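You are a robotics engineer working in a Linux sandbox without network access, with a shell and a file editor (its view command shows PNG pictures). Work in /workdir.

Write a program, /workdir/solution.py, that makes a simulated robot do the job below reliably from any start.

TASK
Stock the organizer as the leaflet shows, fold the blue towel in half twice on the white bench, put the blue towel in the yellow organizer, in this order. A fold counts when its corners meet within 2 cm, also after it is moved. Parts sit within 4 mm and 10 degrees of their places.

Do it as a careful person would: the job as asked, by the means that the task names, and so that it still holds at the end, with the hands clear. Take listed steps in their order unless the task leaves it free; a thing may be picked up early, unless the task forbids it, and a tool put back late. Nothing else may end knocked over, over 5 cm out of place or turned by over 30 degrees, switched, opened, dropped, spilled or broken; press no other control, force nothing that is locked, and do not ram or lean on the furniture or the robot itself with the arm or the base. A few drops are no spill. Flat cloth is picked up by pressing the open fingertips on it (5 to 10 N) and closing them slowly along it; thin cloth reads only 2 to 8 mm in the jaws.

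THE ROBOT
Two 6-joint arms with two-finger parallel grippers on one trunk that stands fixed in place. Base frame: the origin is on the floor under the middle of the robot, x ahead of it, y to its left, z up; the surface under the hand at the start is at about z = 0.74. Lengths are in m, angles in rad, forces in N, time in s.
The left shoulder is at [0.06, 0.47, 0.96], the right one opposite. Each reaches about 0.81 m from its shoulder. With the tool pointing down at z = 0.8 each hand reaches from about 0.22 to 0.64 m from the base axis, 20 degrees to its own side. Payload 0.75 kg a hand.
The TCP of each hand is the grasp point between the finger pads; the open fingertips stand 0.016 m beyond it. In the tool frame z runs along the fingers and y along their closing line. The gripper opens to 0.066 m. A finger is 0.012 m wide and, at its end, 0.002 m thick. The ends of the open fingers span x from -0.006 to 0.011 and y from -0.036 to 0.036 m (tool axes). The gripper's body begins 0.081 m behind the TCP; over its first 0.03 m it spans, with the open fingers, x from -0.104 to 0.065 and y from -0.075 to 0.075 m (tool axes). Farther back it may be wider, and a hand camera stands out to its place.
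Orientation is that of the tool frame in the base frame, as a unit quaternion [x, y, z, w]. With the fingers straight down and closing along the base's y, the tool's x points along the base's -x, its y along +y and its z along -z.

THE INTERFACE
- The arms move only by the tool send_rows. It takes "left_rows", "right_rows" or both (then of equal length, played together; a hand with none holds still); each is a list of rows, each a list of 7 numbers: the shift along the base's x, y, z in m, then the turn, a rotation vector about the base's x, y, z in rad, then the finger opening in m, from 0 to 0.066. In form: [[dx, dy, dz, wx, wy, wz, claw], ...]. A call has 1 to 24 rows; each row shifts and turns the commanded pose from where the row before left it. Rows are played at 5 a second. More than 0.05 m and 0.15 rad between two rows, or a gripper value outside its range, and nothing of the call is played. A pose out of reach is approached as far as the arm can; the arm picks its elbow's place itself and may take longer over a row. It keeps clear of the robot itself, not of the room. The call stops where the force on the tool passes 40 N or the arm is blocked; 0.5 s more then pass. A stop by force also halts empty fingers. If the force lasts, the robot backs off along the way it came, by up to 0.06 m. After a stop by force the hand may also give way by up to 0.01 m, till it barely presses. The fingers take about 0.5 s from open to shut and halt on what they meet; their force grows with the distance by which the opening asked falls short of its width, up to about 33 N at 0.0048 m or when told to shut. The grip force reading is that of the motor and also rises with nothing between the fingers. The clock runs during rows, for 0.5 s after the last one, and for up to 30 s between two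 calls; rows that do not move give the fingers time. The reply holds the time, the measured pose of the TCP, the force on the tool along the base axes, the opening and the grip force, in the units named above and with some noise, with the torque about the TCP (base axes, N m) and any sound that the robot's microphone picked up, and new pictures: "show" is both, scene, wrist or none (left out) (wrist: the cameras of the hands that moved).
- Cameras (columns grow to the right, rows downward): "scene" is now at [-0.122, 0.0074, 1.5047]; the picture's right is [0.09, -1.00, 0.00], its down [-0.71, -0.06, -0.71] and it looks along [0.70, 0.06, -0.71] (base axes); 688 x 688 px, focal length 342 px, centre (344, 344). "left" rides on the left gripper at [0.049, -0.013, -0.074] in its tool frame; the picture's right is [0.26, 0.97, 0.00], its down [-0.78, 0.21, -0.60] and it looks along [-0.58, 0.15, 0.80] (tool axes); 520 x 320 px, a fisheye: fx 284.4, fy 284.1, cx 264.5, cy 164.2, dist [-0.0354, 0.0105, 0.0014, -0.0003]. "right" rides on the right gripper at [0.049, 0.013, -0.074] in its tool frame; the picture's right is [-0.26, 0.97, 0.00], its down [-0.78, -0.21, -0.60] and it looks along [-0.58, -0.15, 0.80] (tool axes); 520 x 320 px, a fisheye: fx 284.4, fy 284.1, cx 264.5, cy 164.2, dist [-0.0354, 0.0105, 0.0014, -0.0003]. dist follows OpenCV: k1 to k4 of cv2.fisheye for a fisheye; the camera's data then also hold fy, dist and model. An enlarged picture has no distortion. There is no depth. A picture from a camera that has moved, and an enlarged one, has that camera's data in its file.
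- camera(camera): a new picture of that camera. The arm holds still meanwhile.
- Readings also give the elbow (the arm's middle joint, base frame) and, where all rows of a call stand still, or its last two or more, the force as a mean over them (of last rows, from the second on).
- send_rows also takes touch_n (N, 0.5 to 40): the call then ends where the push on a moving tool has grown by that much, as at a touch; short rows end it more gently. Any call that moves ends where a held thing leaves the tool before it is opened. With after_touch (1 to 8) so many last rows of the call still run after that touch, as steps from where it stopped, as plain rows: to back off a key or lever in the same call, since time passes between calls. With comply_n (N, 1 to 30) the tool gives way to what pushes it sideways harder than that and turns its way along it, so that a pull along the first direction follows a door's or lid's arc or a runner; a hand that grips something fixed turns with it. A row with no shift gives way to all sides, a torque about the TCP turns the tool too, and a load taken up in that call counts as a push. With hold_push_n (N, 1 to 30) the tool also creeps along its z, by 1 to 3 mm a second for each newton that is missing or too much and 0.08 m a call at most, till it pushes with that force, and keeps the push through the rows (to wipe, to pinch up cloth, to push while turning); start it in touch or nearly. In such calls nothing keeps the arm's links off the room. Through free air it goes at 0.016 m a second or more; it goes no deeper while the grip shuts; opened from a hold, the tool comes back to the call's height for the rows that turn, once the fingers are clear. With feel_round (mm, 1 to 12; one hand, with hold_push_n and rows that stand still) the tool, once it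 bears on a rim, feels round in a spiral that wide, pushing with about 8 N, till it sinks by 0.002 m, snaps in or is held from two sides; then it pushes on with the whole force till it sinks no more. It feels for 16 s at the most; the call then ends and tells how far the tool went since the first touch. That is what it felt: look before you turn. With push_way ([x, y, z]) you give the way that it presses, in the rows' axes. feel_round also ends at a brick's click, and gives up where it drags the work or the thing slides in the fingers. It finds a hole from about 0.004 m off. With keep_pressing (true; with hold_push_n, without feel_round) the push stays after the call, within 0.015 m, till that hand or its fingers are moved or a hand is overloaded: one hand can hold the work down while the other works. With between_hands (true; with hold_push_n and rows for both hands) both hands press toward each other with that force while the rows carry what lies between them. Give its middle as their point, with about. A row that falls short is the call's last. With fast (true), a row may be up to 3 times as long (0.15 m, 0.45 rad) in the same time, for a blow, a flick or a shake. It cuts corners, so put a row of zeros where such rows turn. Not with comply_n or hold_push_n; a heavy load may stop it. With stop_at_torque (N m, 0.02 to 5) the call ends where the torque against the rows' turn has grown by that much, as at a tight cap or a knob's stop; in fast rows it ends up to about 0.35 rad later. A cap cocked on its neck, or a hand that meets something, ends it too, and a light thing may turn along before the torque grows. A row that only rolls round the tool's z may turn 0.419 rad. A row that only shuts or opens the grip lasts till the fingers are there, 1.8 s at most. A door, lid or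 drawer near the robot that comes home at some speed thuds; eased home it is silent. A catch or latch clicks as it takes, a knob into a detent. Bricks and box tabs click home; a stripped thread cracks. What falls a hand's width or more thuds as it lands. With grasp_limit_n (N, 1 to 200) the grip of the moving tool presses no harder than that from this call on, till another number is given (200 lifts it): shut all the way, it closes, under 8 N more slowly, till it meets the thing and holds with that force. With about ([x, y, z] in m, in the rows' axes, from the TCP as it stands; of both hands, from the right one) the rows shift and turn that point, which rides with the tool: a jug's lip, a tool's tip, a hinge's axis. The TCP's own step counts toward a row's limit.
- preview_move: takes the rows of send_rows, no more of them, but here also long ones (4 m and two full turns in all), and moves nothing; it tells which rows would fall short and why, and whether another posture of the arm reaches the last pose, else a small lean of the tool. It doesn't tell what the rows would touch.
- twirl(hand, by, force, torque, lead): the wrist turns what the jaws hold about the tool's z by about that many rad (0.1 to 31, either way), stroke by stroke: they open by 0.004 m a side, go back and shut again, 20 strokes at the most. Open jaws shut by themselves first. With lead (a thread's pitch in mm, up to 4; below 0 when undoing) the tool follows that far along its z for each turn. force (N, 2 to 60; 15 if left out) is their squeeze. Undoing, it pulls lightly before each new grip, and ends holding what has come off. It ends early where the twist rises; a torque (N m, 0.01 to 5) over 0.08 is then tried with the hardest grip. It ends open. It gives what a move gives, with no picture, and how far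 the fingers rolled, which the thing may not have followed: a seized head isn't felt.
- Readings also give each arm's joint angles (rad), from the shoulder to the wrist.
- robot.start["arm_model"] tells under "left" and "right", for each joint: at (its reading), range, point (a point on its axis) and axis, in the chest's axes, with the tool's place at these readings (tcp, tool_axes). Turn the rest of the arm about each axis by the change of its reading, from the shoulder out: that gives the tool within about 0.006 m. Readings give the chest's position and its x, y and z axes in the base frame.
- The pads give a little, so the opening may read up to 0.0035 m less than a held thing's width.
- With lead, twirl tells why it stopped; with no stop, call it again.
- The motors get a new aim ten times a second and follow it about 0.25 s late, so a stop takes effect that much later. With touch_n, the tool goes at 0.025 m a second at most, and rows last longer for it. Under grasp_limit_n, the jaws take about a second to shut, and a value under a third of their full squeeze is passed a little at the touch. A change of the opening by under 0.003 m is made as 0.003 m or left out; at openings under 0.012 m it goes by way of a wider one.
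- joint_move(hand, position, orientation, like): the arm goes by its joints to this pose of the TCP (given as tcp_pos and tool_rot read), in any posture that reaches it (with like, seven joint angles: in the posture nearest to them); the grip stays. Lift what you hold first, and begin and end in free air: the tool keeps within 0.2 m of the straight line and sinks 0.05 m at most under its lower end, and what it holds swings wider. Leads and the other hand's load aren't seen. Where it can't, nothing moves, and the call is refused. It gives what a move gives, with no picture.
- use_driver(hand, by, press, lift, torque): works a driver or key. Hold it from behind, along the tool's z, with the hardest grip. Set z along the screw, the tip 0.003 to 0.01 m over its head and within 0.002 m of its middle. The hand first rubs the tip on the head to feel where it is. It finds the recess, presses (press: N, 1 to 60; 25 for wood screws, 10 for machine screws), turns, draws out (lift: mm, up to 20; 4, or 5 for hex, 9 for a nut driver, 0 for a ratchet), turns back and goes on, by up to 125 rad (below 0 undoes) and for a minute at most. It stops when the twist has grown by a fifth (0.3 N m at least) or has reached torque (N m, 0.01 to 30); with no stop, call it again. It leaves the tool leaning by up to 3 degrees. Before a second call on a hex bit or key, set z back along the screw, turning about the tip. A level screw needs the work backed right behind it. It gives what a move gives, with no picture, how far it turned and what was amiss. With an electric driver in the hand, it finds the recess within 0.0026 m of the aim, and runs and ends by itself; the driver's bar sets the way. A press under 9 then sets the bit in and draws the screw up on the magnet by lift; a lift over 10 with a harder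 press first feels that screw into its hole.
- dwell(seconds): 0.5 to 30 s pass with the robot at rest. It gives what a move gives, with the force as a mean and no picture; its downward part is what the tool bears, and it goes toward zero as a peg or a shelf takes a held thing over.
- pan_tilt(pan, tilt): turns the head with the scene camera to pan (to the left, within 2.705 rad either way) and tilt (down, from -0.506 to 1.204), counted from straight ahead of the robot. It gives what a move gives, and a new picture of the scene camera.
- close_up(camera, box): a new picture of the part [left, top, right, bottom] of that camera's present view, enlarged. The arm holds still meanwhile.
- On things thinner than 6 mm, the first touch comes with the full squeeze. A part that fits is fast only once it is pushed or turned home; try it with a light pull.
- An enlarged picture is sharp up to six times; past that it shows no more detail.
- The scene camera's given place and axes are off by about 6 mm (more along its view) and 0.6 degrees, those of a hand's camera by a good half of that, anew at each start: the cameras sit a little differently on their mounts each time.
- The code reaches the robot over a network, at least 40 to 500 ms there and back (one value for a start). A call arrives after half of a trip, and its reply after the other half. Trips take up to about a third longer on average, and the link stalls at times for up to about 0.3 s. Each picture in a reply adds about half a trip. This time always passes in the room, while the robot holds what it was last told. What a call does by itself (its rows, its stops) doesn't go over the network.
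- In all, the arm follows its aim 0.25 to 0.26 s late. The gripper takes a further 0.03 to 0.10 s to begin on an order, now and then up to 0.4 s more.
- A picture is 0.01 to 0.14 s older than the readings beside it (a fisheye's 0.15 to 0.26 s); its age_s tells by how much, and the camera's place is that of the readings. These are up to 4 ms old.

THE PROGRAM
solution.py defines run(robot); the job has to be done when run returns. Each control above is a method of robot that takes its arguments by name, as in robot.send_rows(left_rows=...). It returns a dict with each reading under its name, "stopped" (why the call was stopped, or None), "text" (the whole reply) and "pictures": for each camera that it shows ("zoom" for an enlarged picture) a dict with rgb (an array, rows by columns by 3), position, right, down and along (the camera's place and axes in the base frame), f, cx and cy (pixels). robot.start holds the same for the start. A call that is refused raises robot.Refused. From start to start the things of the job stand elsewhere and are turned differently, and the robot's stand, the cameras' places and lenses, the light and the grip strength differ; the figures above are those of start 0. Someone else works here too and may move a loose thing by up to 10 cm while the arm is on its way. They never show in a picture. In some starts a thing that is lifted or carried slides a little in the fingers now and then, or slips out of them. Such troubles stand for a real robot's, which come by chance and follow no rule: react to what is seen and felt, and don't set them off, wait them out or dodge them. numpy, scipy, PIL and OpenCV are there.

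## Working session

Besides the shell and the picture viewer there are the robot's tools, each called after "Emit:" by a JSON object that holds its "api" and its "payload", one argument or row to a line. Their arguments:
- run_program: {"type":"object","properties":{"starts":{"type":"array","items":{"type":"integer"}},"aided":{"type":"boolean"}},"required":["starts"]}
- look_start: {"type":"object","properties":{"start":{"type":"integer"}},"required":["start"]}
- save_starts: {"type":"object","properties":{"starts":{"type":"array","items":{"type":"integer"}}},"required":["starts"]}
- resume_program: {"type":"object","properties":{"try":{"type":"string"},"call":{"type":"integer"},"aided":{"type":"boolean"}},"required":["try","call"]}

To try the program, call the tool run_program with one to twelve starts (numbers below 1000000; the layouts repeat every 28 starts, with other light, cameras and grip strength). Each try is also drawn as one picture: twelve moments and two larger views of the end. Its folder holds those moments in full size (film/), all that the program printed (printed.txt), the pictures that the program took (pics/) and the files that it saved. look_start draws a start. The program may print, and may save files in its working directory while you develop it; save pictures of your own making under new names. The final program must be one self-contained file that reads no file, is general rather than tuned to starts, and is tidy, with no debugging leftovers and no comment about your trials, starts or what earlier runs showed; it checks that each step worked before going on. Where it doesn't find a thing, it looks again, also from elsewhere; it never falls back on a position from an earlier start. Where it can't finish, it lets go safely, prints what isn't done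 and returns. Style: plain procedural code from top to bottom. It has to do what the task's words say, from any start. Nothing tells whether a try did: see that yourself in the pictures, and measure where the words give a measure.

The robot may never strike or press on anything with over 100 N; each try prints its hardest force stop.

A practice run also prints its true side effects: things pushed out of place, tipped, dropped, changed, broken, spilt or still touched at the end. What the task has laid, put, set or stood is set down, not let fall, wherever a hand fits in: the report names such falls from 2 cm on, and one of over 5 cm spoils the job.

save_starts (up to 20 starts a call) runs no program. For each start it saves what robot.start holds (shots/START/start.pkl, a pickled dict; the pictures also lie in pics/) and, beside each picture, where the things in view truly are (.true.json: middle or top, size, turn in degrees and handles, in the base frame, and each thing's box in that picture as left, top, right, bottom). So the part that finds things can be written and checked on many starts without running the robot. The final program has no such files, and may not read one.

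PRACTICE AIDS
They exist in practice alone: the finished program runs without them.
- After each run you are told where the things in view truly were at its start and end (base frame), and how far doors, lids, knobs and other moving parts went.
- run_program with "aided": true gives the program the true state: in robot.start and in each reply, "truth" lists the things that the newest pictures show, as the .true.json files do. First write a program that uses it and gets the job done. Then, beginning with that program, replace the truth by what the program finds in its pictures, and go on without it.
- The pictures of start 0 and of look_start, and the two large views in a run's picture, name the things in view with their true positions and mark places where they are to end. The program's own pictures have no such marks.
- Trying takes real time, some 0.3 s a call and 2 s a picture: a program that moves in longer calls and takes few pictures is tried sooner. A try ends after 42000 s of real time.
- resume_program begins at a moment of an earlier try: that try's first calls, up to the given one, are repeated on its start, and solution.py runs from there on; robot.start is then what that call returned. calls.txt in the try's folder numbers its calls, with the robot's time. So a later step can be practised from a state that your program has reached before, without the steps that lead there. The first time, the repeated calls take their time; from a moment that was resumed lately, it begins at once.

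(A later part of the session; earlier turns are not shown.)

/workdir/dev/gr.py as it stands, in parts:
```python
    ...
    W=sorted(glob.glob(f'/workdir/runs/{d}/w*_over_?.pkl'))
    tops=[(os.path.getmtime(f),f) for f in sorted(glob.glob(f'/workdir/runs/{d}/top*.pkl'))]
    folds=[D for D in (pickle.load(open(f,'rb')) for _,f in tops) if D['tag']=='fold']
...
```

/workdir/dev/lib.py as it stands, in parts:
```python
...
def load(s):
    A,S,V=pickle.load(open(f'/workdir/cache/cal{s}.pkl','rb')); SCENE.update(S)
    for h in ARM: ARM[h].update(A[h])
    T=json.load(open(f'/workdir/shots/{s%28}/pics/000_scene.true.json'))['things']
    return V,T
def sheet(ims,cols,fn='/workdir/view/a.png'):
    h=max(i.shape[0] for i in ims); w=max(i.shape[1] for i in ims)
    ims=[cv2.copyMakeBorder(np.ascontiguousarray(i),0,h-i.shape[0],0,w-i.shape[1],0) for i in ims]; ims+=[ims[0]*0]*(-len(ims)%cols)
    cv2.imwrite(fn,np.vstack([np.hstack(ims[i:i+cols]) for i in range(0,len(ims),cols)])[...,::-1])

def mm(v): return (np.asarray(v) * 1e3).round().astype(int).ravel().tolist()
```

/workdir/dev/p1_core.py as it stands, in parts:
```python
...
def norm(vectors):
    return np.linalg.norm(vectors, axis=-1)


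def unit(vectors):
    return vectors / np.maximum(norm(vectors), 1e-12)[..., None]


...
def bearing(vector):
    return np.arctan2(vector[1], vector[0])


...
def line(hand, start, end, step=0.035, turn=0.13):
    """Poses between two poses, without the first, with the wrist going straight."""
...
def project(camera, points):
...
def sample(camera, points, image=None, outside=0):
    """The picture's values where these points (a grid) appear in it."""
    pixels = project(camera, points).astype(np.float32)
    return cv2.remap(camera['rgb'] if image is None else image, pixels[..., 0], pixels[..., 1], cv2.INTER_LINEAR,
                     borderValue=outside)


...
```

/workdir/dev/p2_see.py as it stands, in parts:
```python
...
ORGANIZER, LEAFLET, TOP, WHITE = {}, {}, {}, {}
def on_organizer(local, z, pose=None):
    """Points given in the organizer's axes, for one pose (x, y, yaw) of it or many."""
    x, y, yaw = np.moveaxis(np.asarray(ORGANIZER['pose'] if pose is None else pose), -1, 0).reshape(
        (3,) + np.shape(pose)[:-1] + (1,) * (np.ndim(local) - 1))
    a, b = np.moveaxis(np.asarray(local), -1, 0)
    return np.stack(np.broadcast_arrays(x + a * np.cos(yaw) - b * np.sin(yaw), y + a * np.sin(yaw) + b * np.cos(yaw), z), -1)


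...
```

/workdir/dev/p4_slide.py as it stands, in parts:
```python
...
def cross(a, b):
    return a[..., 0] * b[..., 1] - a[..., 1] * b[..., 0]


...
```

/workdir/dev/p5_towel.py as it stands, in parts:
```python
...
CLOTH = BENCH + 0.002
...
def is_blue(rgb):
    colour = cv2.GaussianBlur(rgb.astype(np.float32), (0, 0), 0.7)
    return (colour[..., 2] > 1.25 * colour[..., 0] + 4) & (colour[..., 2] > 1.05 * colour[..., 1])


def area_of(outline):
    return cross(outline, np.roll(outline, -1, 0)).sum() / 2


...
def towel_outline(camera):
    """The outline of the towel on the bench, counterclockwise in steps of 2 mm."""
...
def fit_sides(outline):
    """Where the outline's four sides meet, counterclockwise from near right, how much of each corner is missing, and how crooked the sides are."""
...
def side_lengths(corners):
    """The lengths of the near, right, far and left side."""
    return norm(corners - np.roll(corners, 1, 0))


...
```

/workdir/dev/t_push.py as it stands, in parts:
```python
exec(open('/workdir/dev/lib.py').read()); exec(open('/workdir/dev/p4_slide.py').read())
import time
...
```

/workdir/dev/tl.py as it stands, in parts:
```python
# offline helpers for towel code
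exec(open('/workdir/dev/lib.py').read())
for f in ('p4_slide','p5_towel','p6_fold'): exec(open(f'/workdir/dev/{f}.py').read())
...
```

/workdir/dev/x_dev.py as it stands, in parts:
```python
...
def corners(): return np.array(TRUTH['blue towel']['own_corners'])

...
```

```bash
cd /workdir; cat dev/lib.py | head -40; grep -n "def level_grid" -A12 dev/p*.py; grep -n "def sample" -A14 dev/p*.py; grep -n "def scene_zoom" -A25 dev/p1_core.py; grep -n "def on_organizer" -A14 dev/p2_see.py; grep -c undone runs/108_*/log.txt; cat dev/e28.py
```

```text
import sys,pickle,glob,json
exec(open('/workdir/dev/p1_core.py').read()); exec(open('/workdir/dev/p2_see.py').read()); exec(open('/workdir/dev/p3_stock.py').read())
np.set_printoptions(precision=4,suppress=True,linewidth=200)
def load(s):
    A,S,V=pickle.load(open(f'/workdir/cache/cal{s}.pkl','rb')); SCENE.update(S)
    for h in ARM: ARM[h].update(A[h])
    T=json.load(open(f'/workdir/shots/{s%28}/pics/000_scene.true.json'))['things']
    return V,T
def sheet(ims,cols,fn='/workdir/view/a.png'):
    h=max(i.shape[0] for i in ims); w=max(i.shape[1] for i in ims)
    ims=[cv2.copyMakeBorder(np.ascontiguousarray(i),0,h-i.shape[0],0,w-i.shape[1],0) for i in ims]; ims+=[ims[0]*0]*(-len(ims)%cols)
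    cv2.imwrite(fn,np.vstack([np.hstack(ims[i:i+cols]) for i in range(0,len(ims),cols)])[...,::-1])

def mm(v): return (np.asarray(v) * 1e3).round().astype(int).ravel().tolist()
dev/p1_core.py:206:def level_grid(middle, half, pitch, z=BENCH):
dev/p1_core.py-207-    steps = np.arange(-half, half, pitch)
dev/p1_core.py-208-    return np.stack(np.broadcast_arrays(middle[0] + steps[:, None], middle[1] + steps[None], z), -1)
dev/p1_core.py-209-
dev/p1_core.py-210-
dev/p1_core.py-211-def box_around(camera, points):
dev/p1_core.py-212-    pixels = project(camera, np.asarray(points))
dev/p1_core.py-213-    size = camera['rgb'].shape[1::-1]
dev/p1_core.py-214-    low, high = np.clip(pixels.min(0), 0, np.subtract(size, 12)), np.clip(pixels.max(0), 12, size)
dev/p1_core.py-215-    return [int(low[0]), int(low[1]), int(max(high[0], low[0] + 12)), int(max(high[1], low[1] + 12))]
dev/p1_core.py-216-
dev/p1_core.py-217-
dev/p1_core.py-218-def scene_zoom(robot, middle, half):
dev/p1_core.py:199:def sample(camera, points, image=None, outside=0):
dev/p1_core.py-200-    """The picture's values where these points (a grid) appear in it."""
dev/p1_core.py-201-    pixels = project(camera, points).astype(np.float32)
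dev/p1_core.py-202-    return cv2.remap(camera['rgb'] if image is None else image, pixels[..., 0], pixels[..., 1], cv2.INTER_LINEAR,
dev/p1_core.py-203-                     borderValue=outside)
dev/p1_core.py-204-
dev/p1_core.py-205-
dev/p1_core.py-206-def level_grid(middle, half, pitch, z=BENCH):
dev/p1_core.py-207-    steps = np.arange(-half, half, pitch)
dev/p1_core.py-208-    return np.stack(np.broadcast_arrays(middle[0] + steps[:, None], middle[1] + steps[None], z), -1)
dev/p1_core.py-209-
dev/p1_core.py-210-
dev/p1_core.py-211-def box_around(camera, points):
dev/p1_core.py-212-    pixels = project(camera, np.asarray(points))
dev/p1_core.py-213-    size = camera['rgb'].shape[1::-1]
218:def scene_zoom(robot, middle, half):
219-    """An enlarged picture of the scene camera round a point."""
220-    camera = scene_camera(SCENE['picture'], SCENE['error'])
221-    corners = [middle + half * (a * camera['axes'][:, 0] + b * camera['axes'][:, 1]) for a in (-1, 1) for b in (-1, 1)]
222-    picture = note(robot.close_up(camera='scene', box=box_around(camera, corners)))['pictures']['zoom']
223-    return scene_camera(picture, SCENE['error'])
224-
225-
226-def hand_view(robot, hand):
227-    """A picture of the hand's camera, once the arm has come to rest."""
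228-    picture = hold_still(robot, hand, [ARM[hand]['grip']], show='wrist')['pictures'][hand]
229-    return hand_camera(picture, hand, ARM[hand]['read'], ARM[hand]['error'])
230-
231-
232-def mounted(camera, pose):
233-    """A hand's camera in the tool's axes."""
234-    return dict(camera, pos=(camera['pos'] - pose[0]) @ pose[1], axes=pose[1].T @ camera['axes'])
235-
236-
237-def covered(camera, clouds, margin=0):
238-    """The pixels that the hulls of these clouds of points cover."""
239-    mask = np.zeros(camera['rgb'].shape[:2], np.uint8)
240-    for cloud in clouds:
241-        cv2.fillConvexPoly(mask, cv2.convexHull(np.clip(project(camera, cloud), -2000, 3000).round().astype(np.int32)), 1)
242-    return cv2.dilate(mask, np.ones((2 * margin + 1,) * 2))
243-
19:def on_organizer(local, z, pose=None):
20-    """Points given in the organizer's axes, for one pose (x, y, yaw) of it or many."""
21-    x, y, yaw = np.moveaxis(np.asarray(ORGANIZER['pose'] if pose is None else pose), -1, 0).reshape(
22-        (3,) + np.shape(pose)[:-1] + (1,) * (np.ndim(local) - 1))
23-    a, b = np.moveaxis(np.asarray(local), -1, 0)
24-    return np.stack(np.broadcast_arrays(x + a * np.cos(yaw) - b * np.sin(yaw), y + a * np.sin(yaw) + b * np.cos(yaw), z), -1)
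25-
26-
27-def in_organizer(points):
28-    return (points[..., :2] - ORGANIZER['pose'][:2]) @ rot_z(ORGANIZER['pose'][2])[:2, :2]
29-
30-
31-def organizer_gap(points):
32-    outside = np.abs(in_organizer(points)) - HALF_ORGANIZER
33-    return norm(np.maximum(outside, 0)) + np.minimum(outside.max(-1), 0)
runs/108_start0/log.txt:0
runs/108_start1/log.txt:0
runs/108_start13/log.txt:0
runs/108_start2/log.txt:4
runs/108_start21/log.txt:0
runs/108_start23/log.txt:0
runs/108_start3/log.txt:0
runs/108_start4/log.txt:0
runs/108_start6/log.txt:0
runs/108_start7/log.txt:0
runs/108_start8/log.txt:0
runs/108_start9/log.txt:0

def run(robot):
    begin(robot); LIMIT[0] = TRUTH['time'] + 560; k = (0, 1, 2, 3, 4, 6, 7, 8, 9, 13, 21, 23).index(start_no())
    log('PAR', PAR)
    try:
        look_over_bench(robot); back = make_room(robot)
        for n in NIPPLES: n.update(state='seated', middle=seat_of(n), axis=UP)
        TOP['towel'] = False; TOP['heights'] = widened(height_map(), 0.012)
        while fold_towel(robot):
            if LIMIT[0] - TRUTH['time'] < 60: LIMIT[0] = TRUTH['time'] + 60
            ok = put_towel_in(robot); log('IN', ok, spread4()); corner_dumps(robot, 'Tc')
            inspect(robot, tc().mean(0)[:2], bearing(TOWEL['middle'] - tc().mean(0)[:2]), 'T', ['right', 'left'])
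    except GiveUp as e: log('GIVEUP', e)
    look_away(robot)
```

```bash
cd /workdir; cat > dev/n_ver.py <<'EOF'
def stack_spread(camera, corners, k, level=CLOTH):
    """How far apart a camera shows the layers' corners at one of the folded towel's four corners."""
    ways = unit(corners[[(k + 1) % 4, k - 1]] - corners[k])
    steps = np.stack(np.meshgrid(*[np.arange(-0.03, 0.07, 0.0005)] * 2, indexing='ij'), -1)
    square = ways.sum(0) / norm(ways.sum(0))
    patch = sample(camera, on_organizer(steps, level, np.r_[corners[k], bearing(square) - np.pi / 4]))
    blue = cv2.morphologyEx(is_blue(patch).astype(np.uint8), cv2.MORPH_CLOSE, np.ones((5, 5)))
    contours = cv2.findContours(blue, cv2.RETR_EXTERNAL, cv2.CHAIN_APPROX_NONE)[0]
    if not contours:
        return np.inf
    rim = max(contours, key=cv2.contourArea)[:, 0, ::-1].astype(float)
    rim = rim if area_of(rim) > 0 else rim[::-1]
    ahead, behind = unit(np.roll(rim, -6, 0) - rim), unit(np.roll(rim, 6, 0) - rim)
    found = rim[(cross(ahead, behind) > 0) & ((ahead * behind).sum(1) > -0.55) & (rim.max(1) < 190)]
    if not len(found):
        return np.inf
    grey = cv2.GaussianBlur(patch.sum(2).astype(np.float32), (0, 0), 0.8)
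    lines = []
    for axis in (0, 1):
        across = np.ones((1, 9) if axis == 0 else (9, 1))
        dark = cv2.blur(cv2.morphologyEx(grey, cv2.MORPH_BLACKHAT, across) / grey.clip(1), (1, 9) if axis == 0 else (9, 1))
        dark = np.moveaxis((dark > 0.08) & (blue > 0), axis, 0)[int(found[:, axis].max()) + 16:][:50]
        lines.append(np.median((dark * np.arange(200)).max(1)) if len(dark) else 0)
    DEBUG.update(patch=patch, found=found, lines=lines)
    low, high = found.min(0), np.maximum(found.max(0), lines[::-1])
    return 0.0005 * (high - low)
EOF
cat > dev/v30.py <<'EOF'
exec(open('/workdir/dev/lib.py').read()); exec(open('/workdir/dev/p4_slide.py').read()); exec(open('/workdir/dev/p5_towel.py').read()); exec(open('/workdir/dev/p6_fold.py').read()); exec(open('/workdir/dev/n_ver.py').read())
import os
DEBUG={}; ims=[]; want=sys.argv[2]
for d in sorted(glob.glob(f'/workdir/runs/{sys.argv[1]}_start*')):
    tops=[pickle.load(open(f,'rb')) for f in sorted(glob.glob(d+'/top*.pkl'))]
    for f in sorted(glob.glob(d+f'/w*_{want}.pkl')):
        D=pickle.load(open(f,'rb')); T=D['tc']; TOP.update(D['top']); ORGANIZER.update(D['org'])
        t=min((t for t in tops if t['tc'] is not None),key=lambda t:np.abs(t['tc']-T).max())
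        o=towel_outline(t['cam']); c,miss,cr=fit_sides(o)
        if c is None: continue
        h,w=D['cam']['rgb'].shape[:2]; k=np.argmin(norm(project(D['cam'],np.column_stack([c,[CLOTH]*4]))-[w/2,h/2]))
        near=T[norm(T[:,:2]-c[k])<0.08]
        if len(near)<(2 if want=='F1c' else 4): continue
        DEBUG.clear(); r=stack_spread(D['cam'],c,k,CLOTH+0.004*(want=='Tc'))
        true=norm(near[:,None]-near).max(); print(d[-8:],k,'true',mm(true),mm(np.ptp(near,axis=0)),'est',r if np.isscalar(r) else (mm(r),mm(norm(r))),mm(side_lengths(c)),mm(miss),mm(cr))
        if DEBUG:
            im=cv2.resize(DEBUG['patch'],None,fx=1.3,fy=1.3)
            for p in DEBUG['found']: cv2.circle(im,(int(p[1]*1.3),int(p[0]*1.3)),1,(255,0,0),1)
            a,b=(int(1.3*v) for v in DEBUG['lines']); cv2.line(im,(a,240),(a,260),(255,255,0)); cv2.line(im,(240,b),(260,b),(255,255,0))
            cv2.putText(im,'%s %d/%d'%(d.split('start')[1],1e3*norm(r),1e3*true),(3,14),0,0.5,(0,120,0),1); ims.append(im)
sheet(ims,7)
EOF
python3 dev/v30.py 108 F2c; python3 dev/v30.py 108 Tc; cp view/a.png view/b.png; python3 dev/v30.py 108 F1c
```

```text
8_start0 3 true [13] [9, 9, 4] est ([9, 11], [14]) [164, 159, 165, 155] [2, 6, 2, 5] [2]
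8_start1 3 true [21] [12, 21, 2] est ([1, 2], [2]) [168, 167, 142, 175] [23, 7, 2, 4] [5]
8_start2 3 true [47] [43, 22, 2] est ([22, 40], [46]) [178, 155, 168, 161] [14, 6, 0, 20] [10]
_start21 3 true [25] [20, 9, 12] est ([5, 1], [5]) [177, 157, 166, 154] [4, 2, 1, 11] [2]
_start23 3 true [50] [36, 34, 4] est ([36, 38], [52]) [170, 176, 140, 190] [14, 3, 2, 34] [10]
8_start3 3 true [21] [11, 21, 5] est inf [169, 186, 144, 171] [22, 2, 1, 2] [2]
8_start4 3 true [36] [25, 35, 0] est ([8, 24], [25]) [188, 174, 158, 171] [26, 17, 5, 13] [18]
8_start8 3 true [22] [19, 11, 3] est ([13, 18], [22]) [178, 156, 163, 156] [2, 4, 1, 8] [1]
8_start9 3 true [31] [22, 24, 3] est ([26, 18], [32]) [150, 177, 136, 179] [5, 3, 5, 20] [7]
8_start0 2 true [12] [7, 11, 4] est ([10, 8], [12]) [163, 185, 145, 139] [23, 6, 4, 0] [4]
8_start2 2 true [22] [19, 15, 2] est ([2, 1], [2]) [164, 184, 150, 134] [26, 3, 7, 2] [6]
_start21 2 true [16] [10, 6, 11] est ([10, 7], [12]) [159, 174, 154, 167] [6, 1, 1, 6] [3]
8_start8 2 true [14] [10, 8, 5] est ([4, 4], [5]) [151, 167, 154, 171] [5, 1, 3, 9] [2]
8_start9 2 true [31] [29, 13, 4] est ([9, 12], [15]) [172, 147, 175, 131] [6, 2, 8, 1] [15]
8_start0 3 true [4] [3, 2, 2] est ([1, 2], [2]) [298, 168, 298, 173] [4, 1, 1, 3] [2]
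8_start0 0 true [6] [5, 4, 1] est ([6, 6], [8]) [298, 168, 298, 173] [4, 1, 1, 3] [2]
8_start1 3 true [8] [2, 7, 2] est ([8, 4], [9]) [299, 164, 296, 164] [2, 1, 4, 4] [4]
8_start1 0 true [9] [3, 8, 1] est ([2, 6], [6]) [299, 164, 296, 164] [2, 1, 4, 4] [4]
8_start1 0 true [4] [3, 1, 2] est ([2, 2], [2]) [332, 152, 337, 143] [3, 4, 2, 4] [4]
8_start1 3 true [6] [4, 4, 1] est ([0, 0], [0]) [332, 152, 337, 143] [3, 4, 2, 4] [4]
_start13 3 true [9] [2, 1, 9] est ([2, 2], [2]) [330, 146, 340, 144] [3, 1, 0, 4] [3]
_start13 0 true [4] [3, 2, 1] est ([1, 1], [1]) [330, 146, 340, 144] [3, 1, 0, 4] [3]
8_start2 0 true [6] [3, 5, 1] est ([2, 1], [2]) [299, 170, 300, 175] [2, 3, 0, 12] [4]
8_start2 3 true [16] [11, 9, 7] est ([8, 8], [11]) [299, 170, 300, 175] [2, 3, 0, 12] [4]
_start21 3 true [7] [7, 0, 0] est ([0, 1], [1]) [292, 172, 300, 175] [6, 3, 0, 3] [2]
_start21 0 true [13] [5, 2, 12] est ([2, 1], [2]) [292, 172, 300, 175] [6, 3, 0, 3] [2]
_start23 0 true [14] [2, 6, 12] est ([1, 2], [2]) [339, 152, 333, 146] [6, 1, 3, 4] [3]
_start23 3 true [5] [2, 4, 2] est ([1, 2], [3]) [339, 152, 333, 146] [6, 1, 3, 4] [3]
_start23 3 true [16] [1, 12, 10] est ([1, 2], [2]) [331, 150, 340, 149] [6, 2, 1, 1] [1]
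_start23 0 true [5] [4, 0, 3] est inf [331, 150, 340, 149] [6, 2, 1, 1] [1]
8_start3 0 true [6] [1, 1, 6] est ([2, 2], [3]) [328, 153, 341, 149] [1, 4, 1, 5] [3]
8_start3 3 true [9] [3, 8, 1] est ([1, 1], [1]) [328, 153, 341, 149] [1, 4, 1, 5] [3]
8_start4 0 true [9] [1, 9, 2] est ([2, 4], [4]) [296, 172, 299, 162] [3, 4, 2, 6] [2]
8_start4 3 true [6] [2, 4, 4] est ([0, 0], [1]) [296, 172, 299, 162] [3, 4, 2, 6] [2]
8_start6 3 true [21] [17, 12, 3] est ([13, 15], [20]) [340, 149, 348, 143] [4, 2, 8, 11] [5]
8_start6 0 true [23] [6, 19, 11] est ([3, 10], [10]) [340, 149, 348, 143] [4, 2, 8, 11] [5]
8_start7 3 true [7] [4, 5, 3] est ([0, 1], [1]) [334, 151, 339, 153] [9, 2, 2, 5] [3]
8_start7 0 true [12] [8, 8, 3] est ([2, 1], [2]) [334, 151, 339, 153] [9, 2, 2, 5] [3]
8_start8 0 true [4] [4, 0, 1] est ([1, 2], [2]) [297, 171, 295, 171] [3, 0, 0, 4] [1]
8_start8 3 true [3] [1, 0, 3] est ([2, 2], [2]) [297, 171, 295, 171] [3, 0, 0, 4] [1]
8_start9 0 true [4] [0, 4, 1] est ([1, 1], [1]) [331, 152, 337, 149] [2, 1, 1, 3] [2]
8_start9 3 true [2] [0, 0, 2] est ([2, 1], [2]) [331, 152, 337, 149] [2, 1, 1, 3] [2]
```

View /workdir/view/a.png

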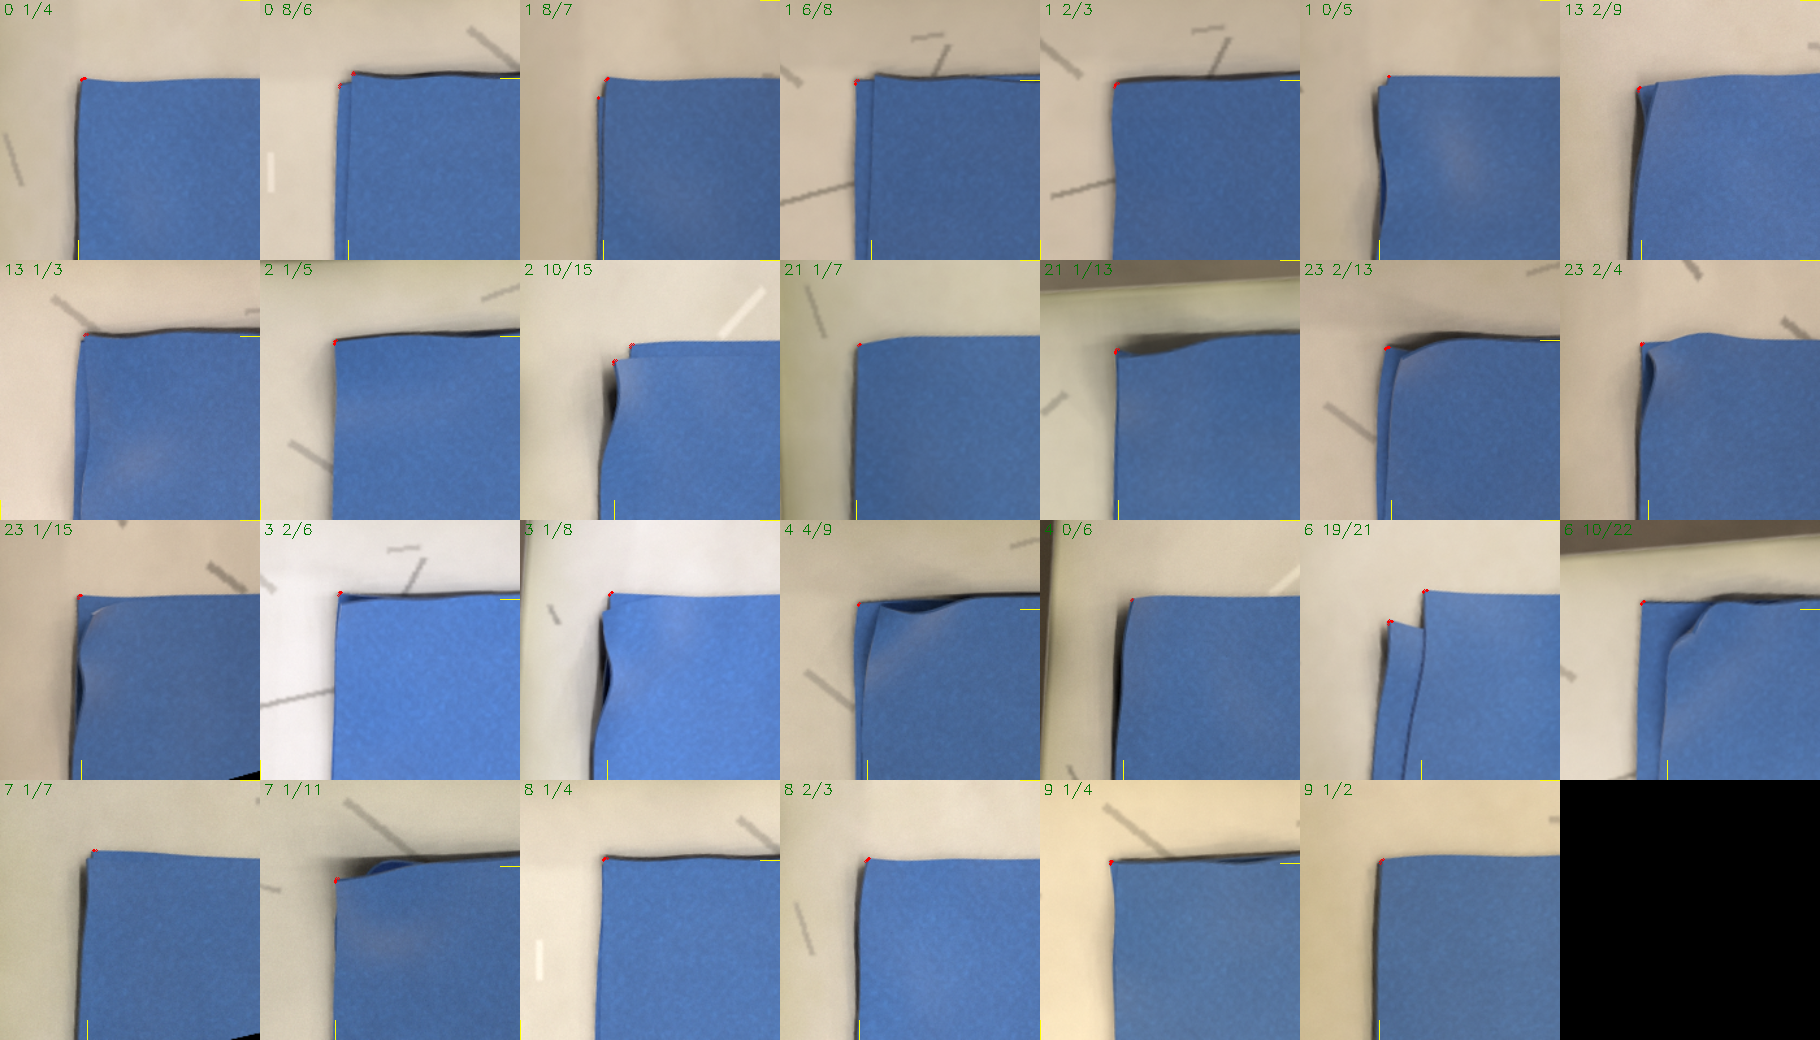

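```bash
cd /workdir; python3 - <<'EOF'
s=open('dev/n_ver.py').read()
s=s.replace("""    rim = rim if area_of(rim) > 0 else rim[::-1]
    ahead, behind = unit(np.roll(rim, -6, 0) - rim), unit(np.roll(rim, 6, 0) - rim)
    found = rim[(cross(ahead, behind) > 0) & ((ahead * behind).sum(1) > -0.55) & (rim.max(1) < 190)]
""","""    rim = sum(np.roll(rim if area_of(rim) > 0 else rim[::-1], shift, 0) for shift in range(-1, 2)) / 3
    ahead, behind = unit(np.roll(rim, -7, 0) - rim), unit(np.roll(rim, 7, 0) - rim)
    found = rim[(cross(ahead, behind) > 0) & ((ahead * behind).sum(1) > -0.77) & (rim.max(1) < 190)]
""")
open('dev/n_ver.py','w').write(s)
s=open('dev/v30.py').read()
s=s.replace("want=sys.argv[2]\nfor d in sorted(glob.glob(f'/workdir/runs/{sys.argv[1]}_start*')):","\nfor want,d in [(w,d) for w in sys.argv[2:] for d in sorted(glob.glob(f'/workdir/runs/{sys.argv[1]}_start*'))]:")
open('dev/v30.py','w').write(s)
EOF
python3 dev/v30.py 108 F1c | cut -c1-60 | awk '{printf "%s | ", $0} NR%2==0 {print ""}' ; python3 dev/v30.py 108 F2c Tc
```

```text
8_start0 3 true [4] [3, 2, 2] est ([2, 2], [3]) [298, 168, 2 | 8_start0 0 true [6] [5, 4, 1] est ([6, 7], [9]) [298, 168, 2 | 
8_start1 3 true [8] [2, 7, 2] est ([9, 5], [10]) [299, 164,  | 8_start1 0 true [9] [3, 8, 1] est ([4, 9], [10]) [299, 164,  | 
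8_start1 0 true [4] [3, 1, 2] est ([2, 2], [3]) [332, 152, 3 | 8_start1 3 true [6] [4, 4, 1] est ([5, 5], [7]) [332, 152, 3 | 
_start13 3 true [9] [2, 1, 9] est ([2, 2], [3]) [330, 146, 3 | _start13 0 true [4] [3, 2, 1] est ([2, 2], [3]) [330, 146, 3 | 
8_start2 0 true [6] [3, 5, 1] est ([2, 2], [2]) [299, 170, 3 | 8_start2 3 true [16] [11, 9, 7] est ([8, 8], [12]) [299, 170 | 
_start21 3 true [7] [7, 0, 0] est ([2, 2], [2]) [292, 172, 3 | _start21 0 true [13] [5, 2, 12] est ([2, 2], [3]) [292, 172, | 
_start23 0 true [14] [2, 6, 12] est ([2, 2], [3]) [339, 152, | _start23 3 true [5] [2, 4, 2] est ([2, 2], [3]) [339, 152, 3 | 
_start23 3 true [16] [1, 12, 10] est ([2, 2], [3]) [331, 150 | _start23 0 true [5] [4, 0, 3] est ([1, 1], [1]) [331, 150, 3 | 
8_start3 0 true [6] [1, 1, 6] est ([2, 2], [3]) [328, 153, 3 | 8_start3 3 true [9] [3, 8, 1] est ([8, 5], [10]) [328, 153,  | 
8_start4 0 true [9] [1, 9, 2] est ([2, 3], [4]) [296, 172, 2 | 8_start4 3 true [6] [2, 4, 4] est ([1, 2], [2]) [296, 172, 2 | 
8_start6 3 true [21] [17, 12, 3] est ([14, 16], [21]) [340,  | 8_start6 0 true [23] [6, 19, 11] est ([3, 10], [10]) [340, 1 | 
8_start7 3 true [7] [4, 5, 3] est ([0, 2], [2]) [334, 151, 3 | 8_start7 0 true [12] [8, 8, 3] est ([2, 2], [2]) [334, 151,  | 
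8_start8 0 true [4] [4, 0, 1] est ([2, 2], [2]) [297, 171, 2 | 8_start8 3 true [3] [1, 0, 3] est ([2, 2], [3]) [297, 171, 2 | 
8_start9 0 true [4] [0, 4, 1] est ([2, 2], [2]) [331, 152, 3 | 8_start9 3 true [2] [0, 0, 2] est ([2, 2], [3]) [331, 152, 3 | 
8_start0 3 true [13] [9, 9, 4] est ([10, 12], [16]) [164, 159, 165, 155] [2, 6, 2, 5] [2]
8_start1 3 true [21] [12, 21, 2] est ([2, 2], [3]) [168, 167, 142, 175] [23, 7, 2, 4] [5]
8_start2 3 true [47] [43, 22, 2] est ([24, 41], [47]) [178, 155, 168, 161] [14, 6, 0, 20] [10]
_start21 3 true [25] [20, 9, 12] est ([11, 14], [18]) [177, 157, 166, 154] [4, 2, 1, 11] [2]
_start23 3 true [50] [36, 34, 4] est ([38, 40], [55]) [170, 176, 140, 190] [14, 3, 2, 34] [10]
8_start3 3 true [21] [11, 21, 5] est ([2, 4], [4]) [169, 186, 144, 171] [22, 2, 1, 2] [2]
8_start4 3 true [36] [25, 35, 0] est ([9, 24], [26]) [188, 174, 158, 171] [26, 17, 5, 13] [18]
8_start8 3 true [22] [19, 11, 3] est ([14, 18], [23]) [178, 156, 163, 156] [2, 4, 1, 8] [1]
8_start9 3 true [31] [22, 24, 3] est ([27, 20], [34]) [150, 177, 136, 179] [5, 3, 5, 20] [7]
8_start0 2 true [12] [7, 11, 4] est ([10, 8], [13]) [163, 185, 145, 139] [23, 6, 4, 0] [4]
8_start2 2 true [22] [19, 15, 2] est ([8, 19], [21]) [164, 184, 150, 134] [26, 3, 7, 2] [6]
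_start21 2 true [16] [10, 6, 11] est ([12, 8], [14]) [159, 174, 154, 167] [6, 1, 1, 6] [3]
8_start8 2 true [14] [10, 8, 5] est ([5, 4], [6]) [151, 167, 154, 171] [5, 1, 3, 9] [2]
8_start9 2 true [31] [29, 13, 4] est ([26, 16], [31]) [172, 147, 175, 131] [6, 2, 8, 1] [15]
```

View /workdir/view/a.png

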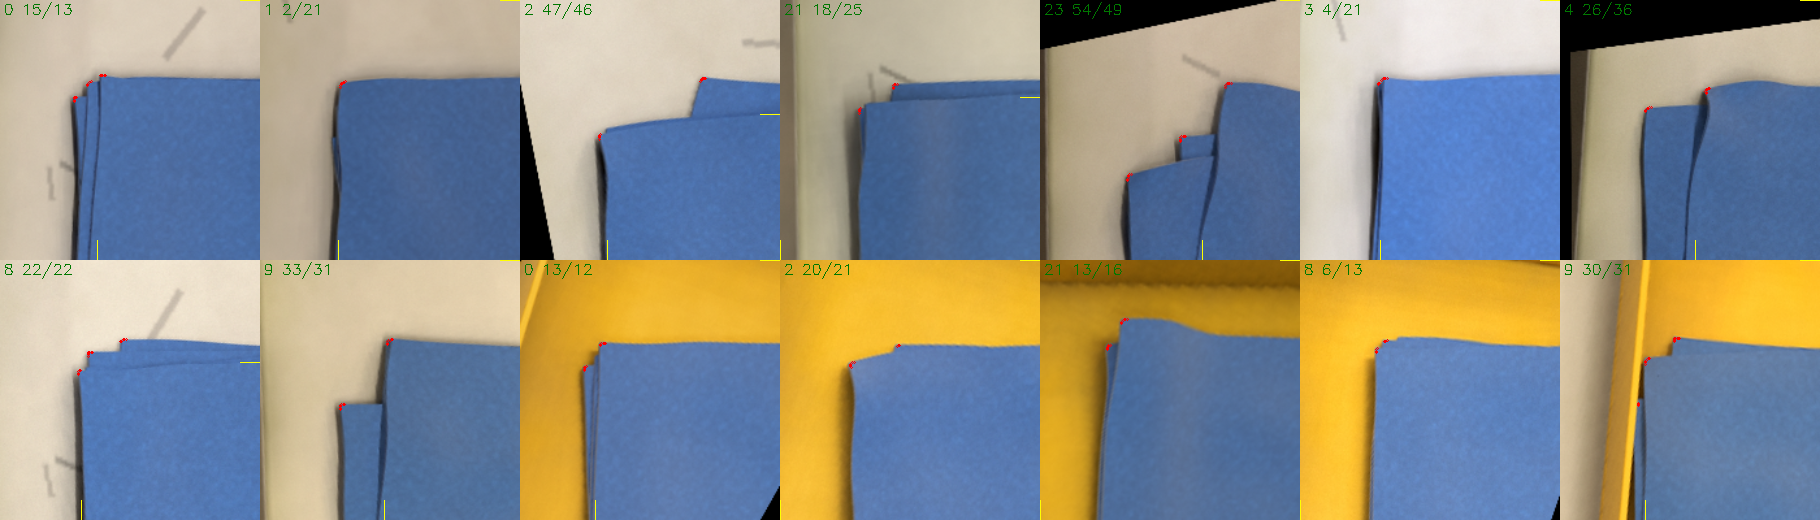

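```bash
cd /workdir; grep -E "TOP|pinched" runs/108_start3/log.txt | cut -c1-60; awk '$0 ~ / 27[4-8]\.[0-9]/' runs/108_start3/calls.txt | cut -c1-100; sed -n 126,131p runs/108_start8/calls.txt | cut -c1-100;  grep -E "TOP|pinched" runs/108_start1/log.txt | cut -c1-60; awk '$0 ~ / 49[0-4]\.[0-9]/' runs/108_start1/calls.txt | cut -c1-100; echo '["pitch=(0.45,0.45)"]' > dev/queue.json
```

```text
19   STOP row 18 (left hand): the force on the tool passed i
25 TOP 0 drag 0.00 0.27 [412, 346, 741, 407, 279, 771, 415, 
54 TOP 1 drag 0.15 0.36 [410, 277, 741, 296, 223, 755, 325, 
82 TOP 2 drag 0.00 0.69 [479, 379, 741, 439, 267, 752, 766, 
115 TOP 3 pair 0.47 0.9 [303, 260, 741, 309, 51, 752, 625, 1
167 TOP 4 fold 1.0 [298, -7, 746, 592, 7, 752, 573, 340, 747
190    pinched [320, -7, 748, 569, 5, 751, 551, 341, 745, 30
207 TOP 5 F1 0.52 [301, 16, 747, 300, 15, 741, 287, 345, 741
228 TOP 6 turned 0.52 [252, 153, 747, 251, 153, 741, 585, 14
246 TOP 7 turned 0.51 [256, 135, 747, 255, 137, 741, 587, 17
278    pinched [272, 131, 748, 271, 133, 741, 569, 161, 741,
296 TOP 8 F2 0.27 [285, 152, 746, 285, 150, 741, 288, 131, 7
304 TOP 9 shake 0.00 0.27 [285, 152, 746, 285, 150, 741, 288
313   STOP row 6 (left hand): the held thing left the tool; 
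333 TOP 10 drag 0.02 0.33 [372, 449, 757, 440, 176, 742, 402
361 TOP 11 drag 0.07 0.43 [376, 411, 746, 432, 127, 743, 380
386 TOP 12 drag 0.00 0.45 [341, 588, 745, 410, 309, 741, 370
414 TOP 13 pair 0.19 0.47 [349, 427, 745, 424, 149, 741, 385
471 TOP 14 drag 0.03 0.65 [551, 368, 755, 405, 119, 751, 481
503 TOP 15 drag 0.00 0.67 [630, 553, 747, 468, 308, 751, 550
532 TOP 16 drag 0.02 0.67 [669, 349, 747, 424, 193, 751, 409
560 TOP 17 shake 0.00 0.68 [685, 414, 747, 482, 623, 751, 27
148 275.7 s send_rows
149 276.5 s send_rows
150 276.6 s close_up
151 277.5 s send_rows
152 278.3 s send_rows
126 256.8 s send_rows
127 258.3 s send_rows
128 264.0 s send_rows
129 265.4 s send_rows
130 265.6 s close_up
131 266.6 s send_rows
18   STOP row 5 (left hand): the force on the tool passed it
39 TOP 0 drag 0.00 0.29 [464, 282, 741, 407, 212, 771, 477, 
73 TOP 1 pair 0.23 0.5 [483, 256, 741, 328, 147, 741, 399, -
140 TOP 2 fold 0.87 [291, 212, 741, 365, -71, 741, 564, -2, 
159    pinched [317, 230, 741, 380, -57, 741, 563, -7, 743, 
180 TOP 3 F1 0.5 [290, 310, 743, 284, 17, 742, 287, 9, 741, 
202 TOP 4 turned 0.5 [547, 157, 743, 255, 165, 742, 248, 163
241    pinched [520, 158, 743, 269, 161, 742, 252, 152, 741,
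260 TOP 5 F2 0.32 [319, 186, 741, 292, 172, 741, 218, 67, 73
260 TOP 6 pull 0.00 0.32 [318, 186, 741, 291, 172, 741, 217,
276 TOP 7 shake 0.01 0.33 [385, 178, 741, 362, 163, 741, 294
304 TOP 8 drag 0.17 0.35 [433, 105, 741, 404, 143, 741, 383,
336 TOP 9 pair 0.56 0.39 [400, -72, 741, 367, 19, 741, 434, 
392 TOP 10 fold 0.86 [378, -51, 741, 545, 12, 743, 576, 338,
417    pinched [392, -45, 741, 521, 15, 742, 549, 342, 748, 
437 TOP 11 F1 0.51 [289, 2, 743, 292, 3, 741, 287, 336, 744,
459 TOP 12 turned 0.52 [252, 150, 743, 254, 149, 741, 585, 1
494    pinched [270, 146, 742, 271, 147, 741, 567, 130, 742,
513 TOP 13 F2 0.27 [280, 143, 743, 280, 134, 742, 279, 122, 
523 TOP 14 shake 0.00 0.27 [280, 143, 743, 280, 134, 742, 27
557 TOP 15 drag 0.09 0.29 [391, 466, 755, 428, 186, 767, 383
252 490.6 s send_rows
253 491.6 s send_rows
254 491.9 s close_up
255 492.9 s send_rows
256 493.9 s send_rows
```

Emit:
{"api": "resume_program", "payload": {
  "try": "108_start8",
  "call": 129,
  "aided": true
}}

```text
start 8: the program ran to its end; ended at 290 s after 17 calls; force stops 0; side effects: none; picture: runs/114_start8/film.png
truly, at the start (base frame, m): yellow organizer middle [0.463, 0.069, 0.755], turned -90.0 degrees; brass pipe nipple middle [0.351, -0.344, 0.759], turned -5.0 degrees; brass pipe nipple middle [0.392, -0.268, 0.765], turned 15.0 degrees; brass pipe nipple middle [0.575, -0.324, 0.772], turned -14.0 degrees; brass pipe nipple middle [0.585, -0.185, 0.778], turned -59.0 degrees; brass pipe nipple middle [0.66, -0.266, 0.784], turned -92.0 degrees; brass pipe nipple middle [0.402, -0.135, 0.791], turned -70.0 degrees; black pipe nipple middle [0.542, -0.383, 0.759], turned -26.0 degrees; black pipe nipple middle [0.44, -0.207, 0.765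], turned 59.0 degrees; black pipe nipple middle [0.319, -0.215, 0.772], turned -148.0 degrees; black pipe nipple middle [0.31, -0.29, 0.778], turned -125.0 degrees; black pipe nipple middle [0.387, -0.215, 0.784], turned 111.0 degrees; black pipe nipple middle [0.578, -0.233, 0.791], turned -139.0 degrees; blue towel middle [0.55, 0.379, 0.755], its own corners [[0.518, 0.353, 0.741], [0.513, 0.286, 0.771], [0.61, 0.261, 0.741], [0.599, 0.508, 0.741]], 34% lying open; white bench top [0.595, 0.215, 0.74], turned -90.0 degrees; yellow organizer top [0.518, 0.069, 0.744], turned -90.0 degrees
truly, at the end (base frame, m): yellow organizer middle [0.474, -0.232, 0.755], turned -86.0 degrees; brass pipe nipple middle [0.358, -0.379, 0.759], turned 7.0 degrees; brass pipe nipple middle [0.406, -0.376, 0.765], turned 30.0 degrees; brass pipe nipple middle [0.569, -0.381, 0.772], turned -38.0 degrees; brass pipe nipple middle [0.66, -0.266, 0.784], turned -92.0 degrees; brass pipe nipple middle [0.426, -0.374, 0.791], turned -74.0 degrees; black pipe nipple middle [0.542, -0.383, 0.759], turned -26.0 degrees; black pipe nipple middle [0.452, -0.375, 0.765], turned 56.0 degrees; black pipe nipple middle [0.334, -0.384, 0.772], turned -142.0 degrees; black pipe nipple middle [0.3, -0.318, 0.778], turned -147.0 degrees; black pipe nipple middle [0.382, -0.38, 0.784], turned 98.0 degrees; black pipe nipple middle [0.586, -0.365, 0.791], turned 179.0 degrees; blue towel middle [0.354, 0.097, 0.744], its own corners [[0.29, 0.18, 0.741], [0.284, 0.173, 0.746], [0.284, 0.174, 0.744], [0.285, 0.18, 0.742]], 27% lying open; hose cap middle [0.31, -0.68, 0.748], turned -90.0 degrees; hose cap middle [0.4, -0.675, 0.748], turned -90.0 degrees; hose cap middle [0.275, -0.75, 0.748],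 turned -90.0 degrees
```

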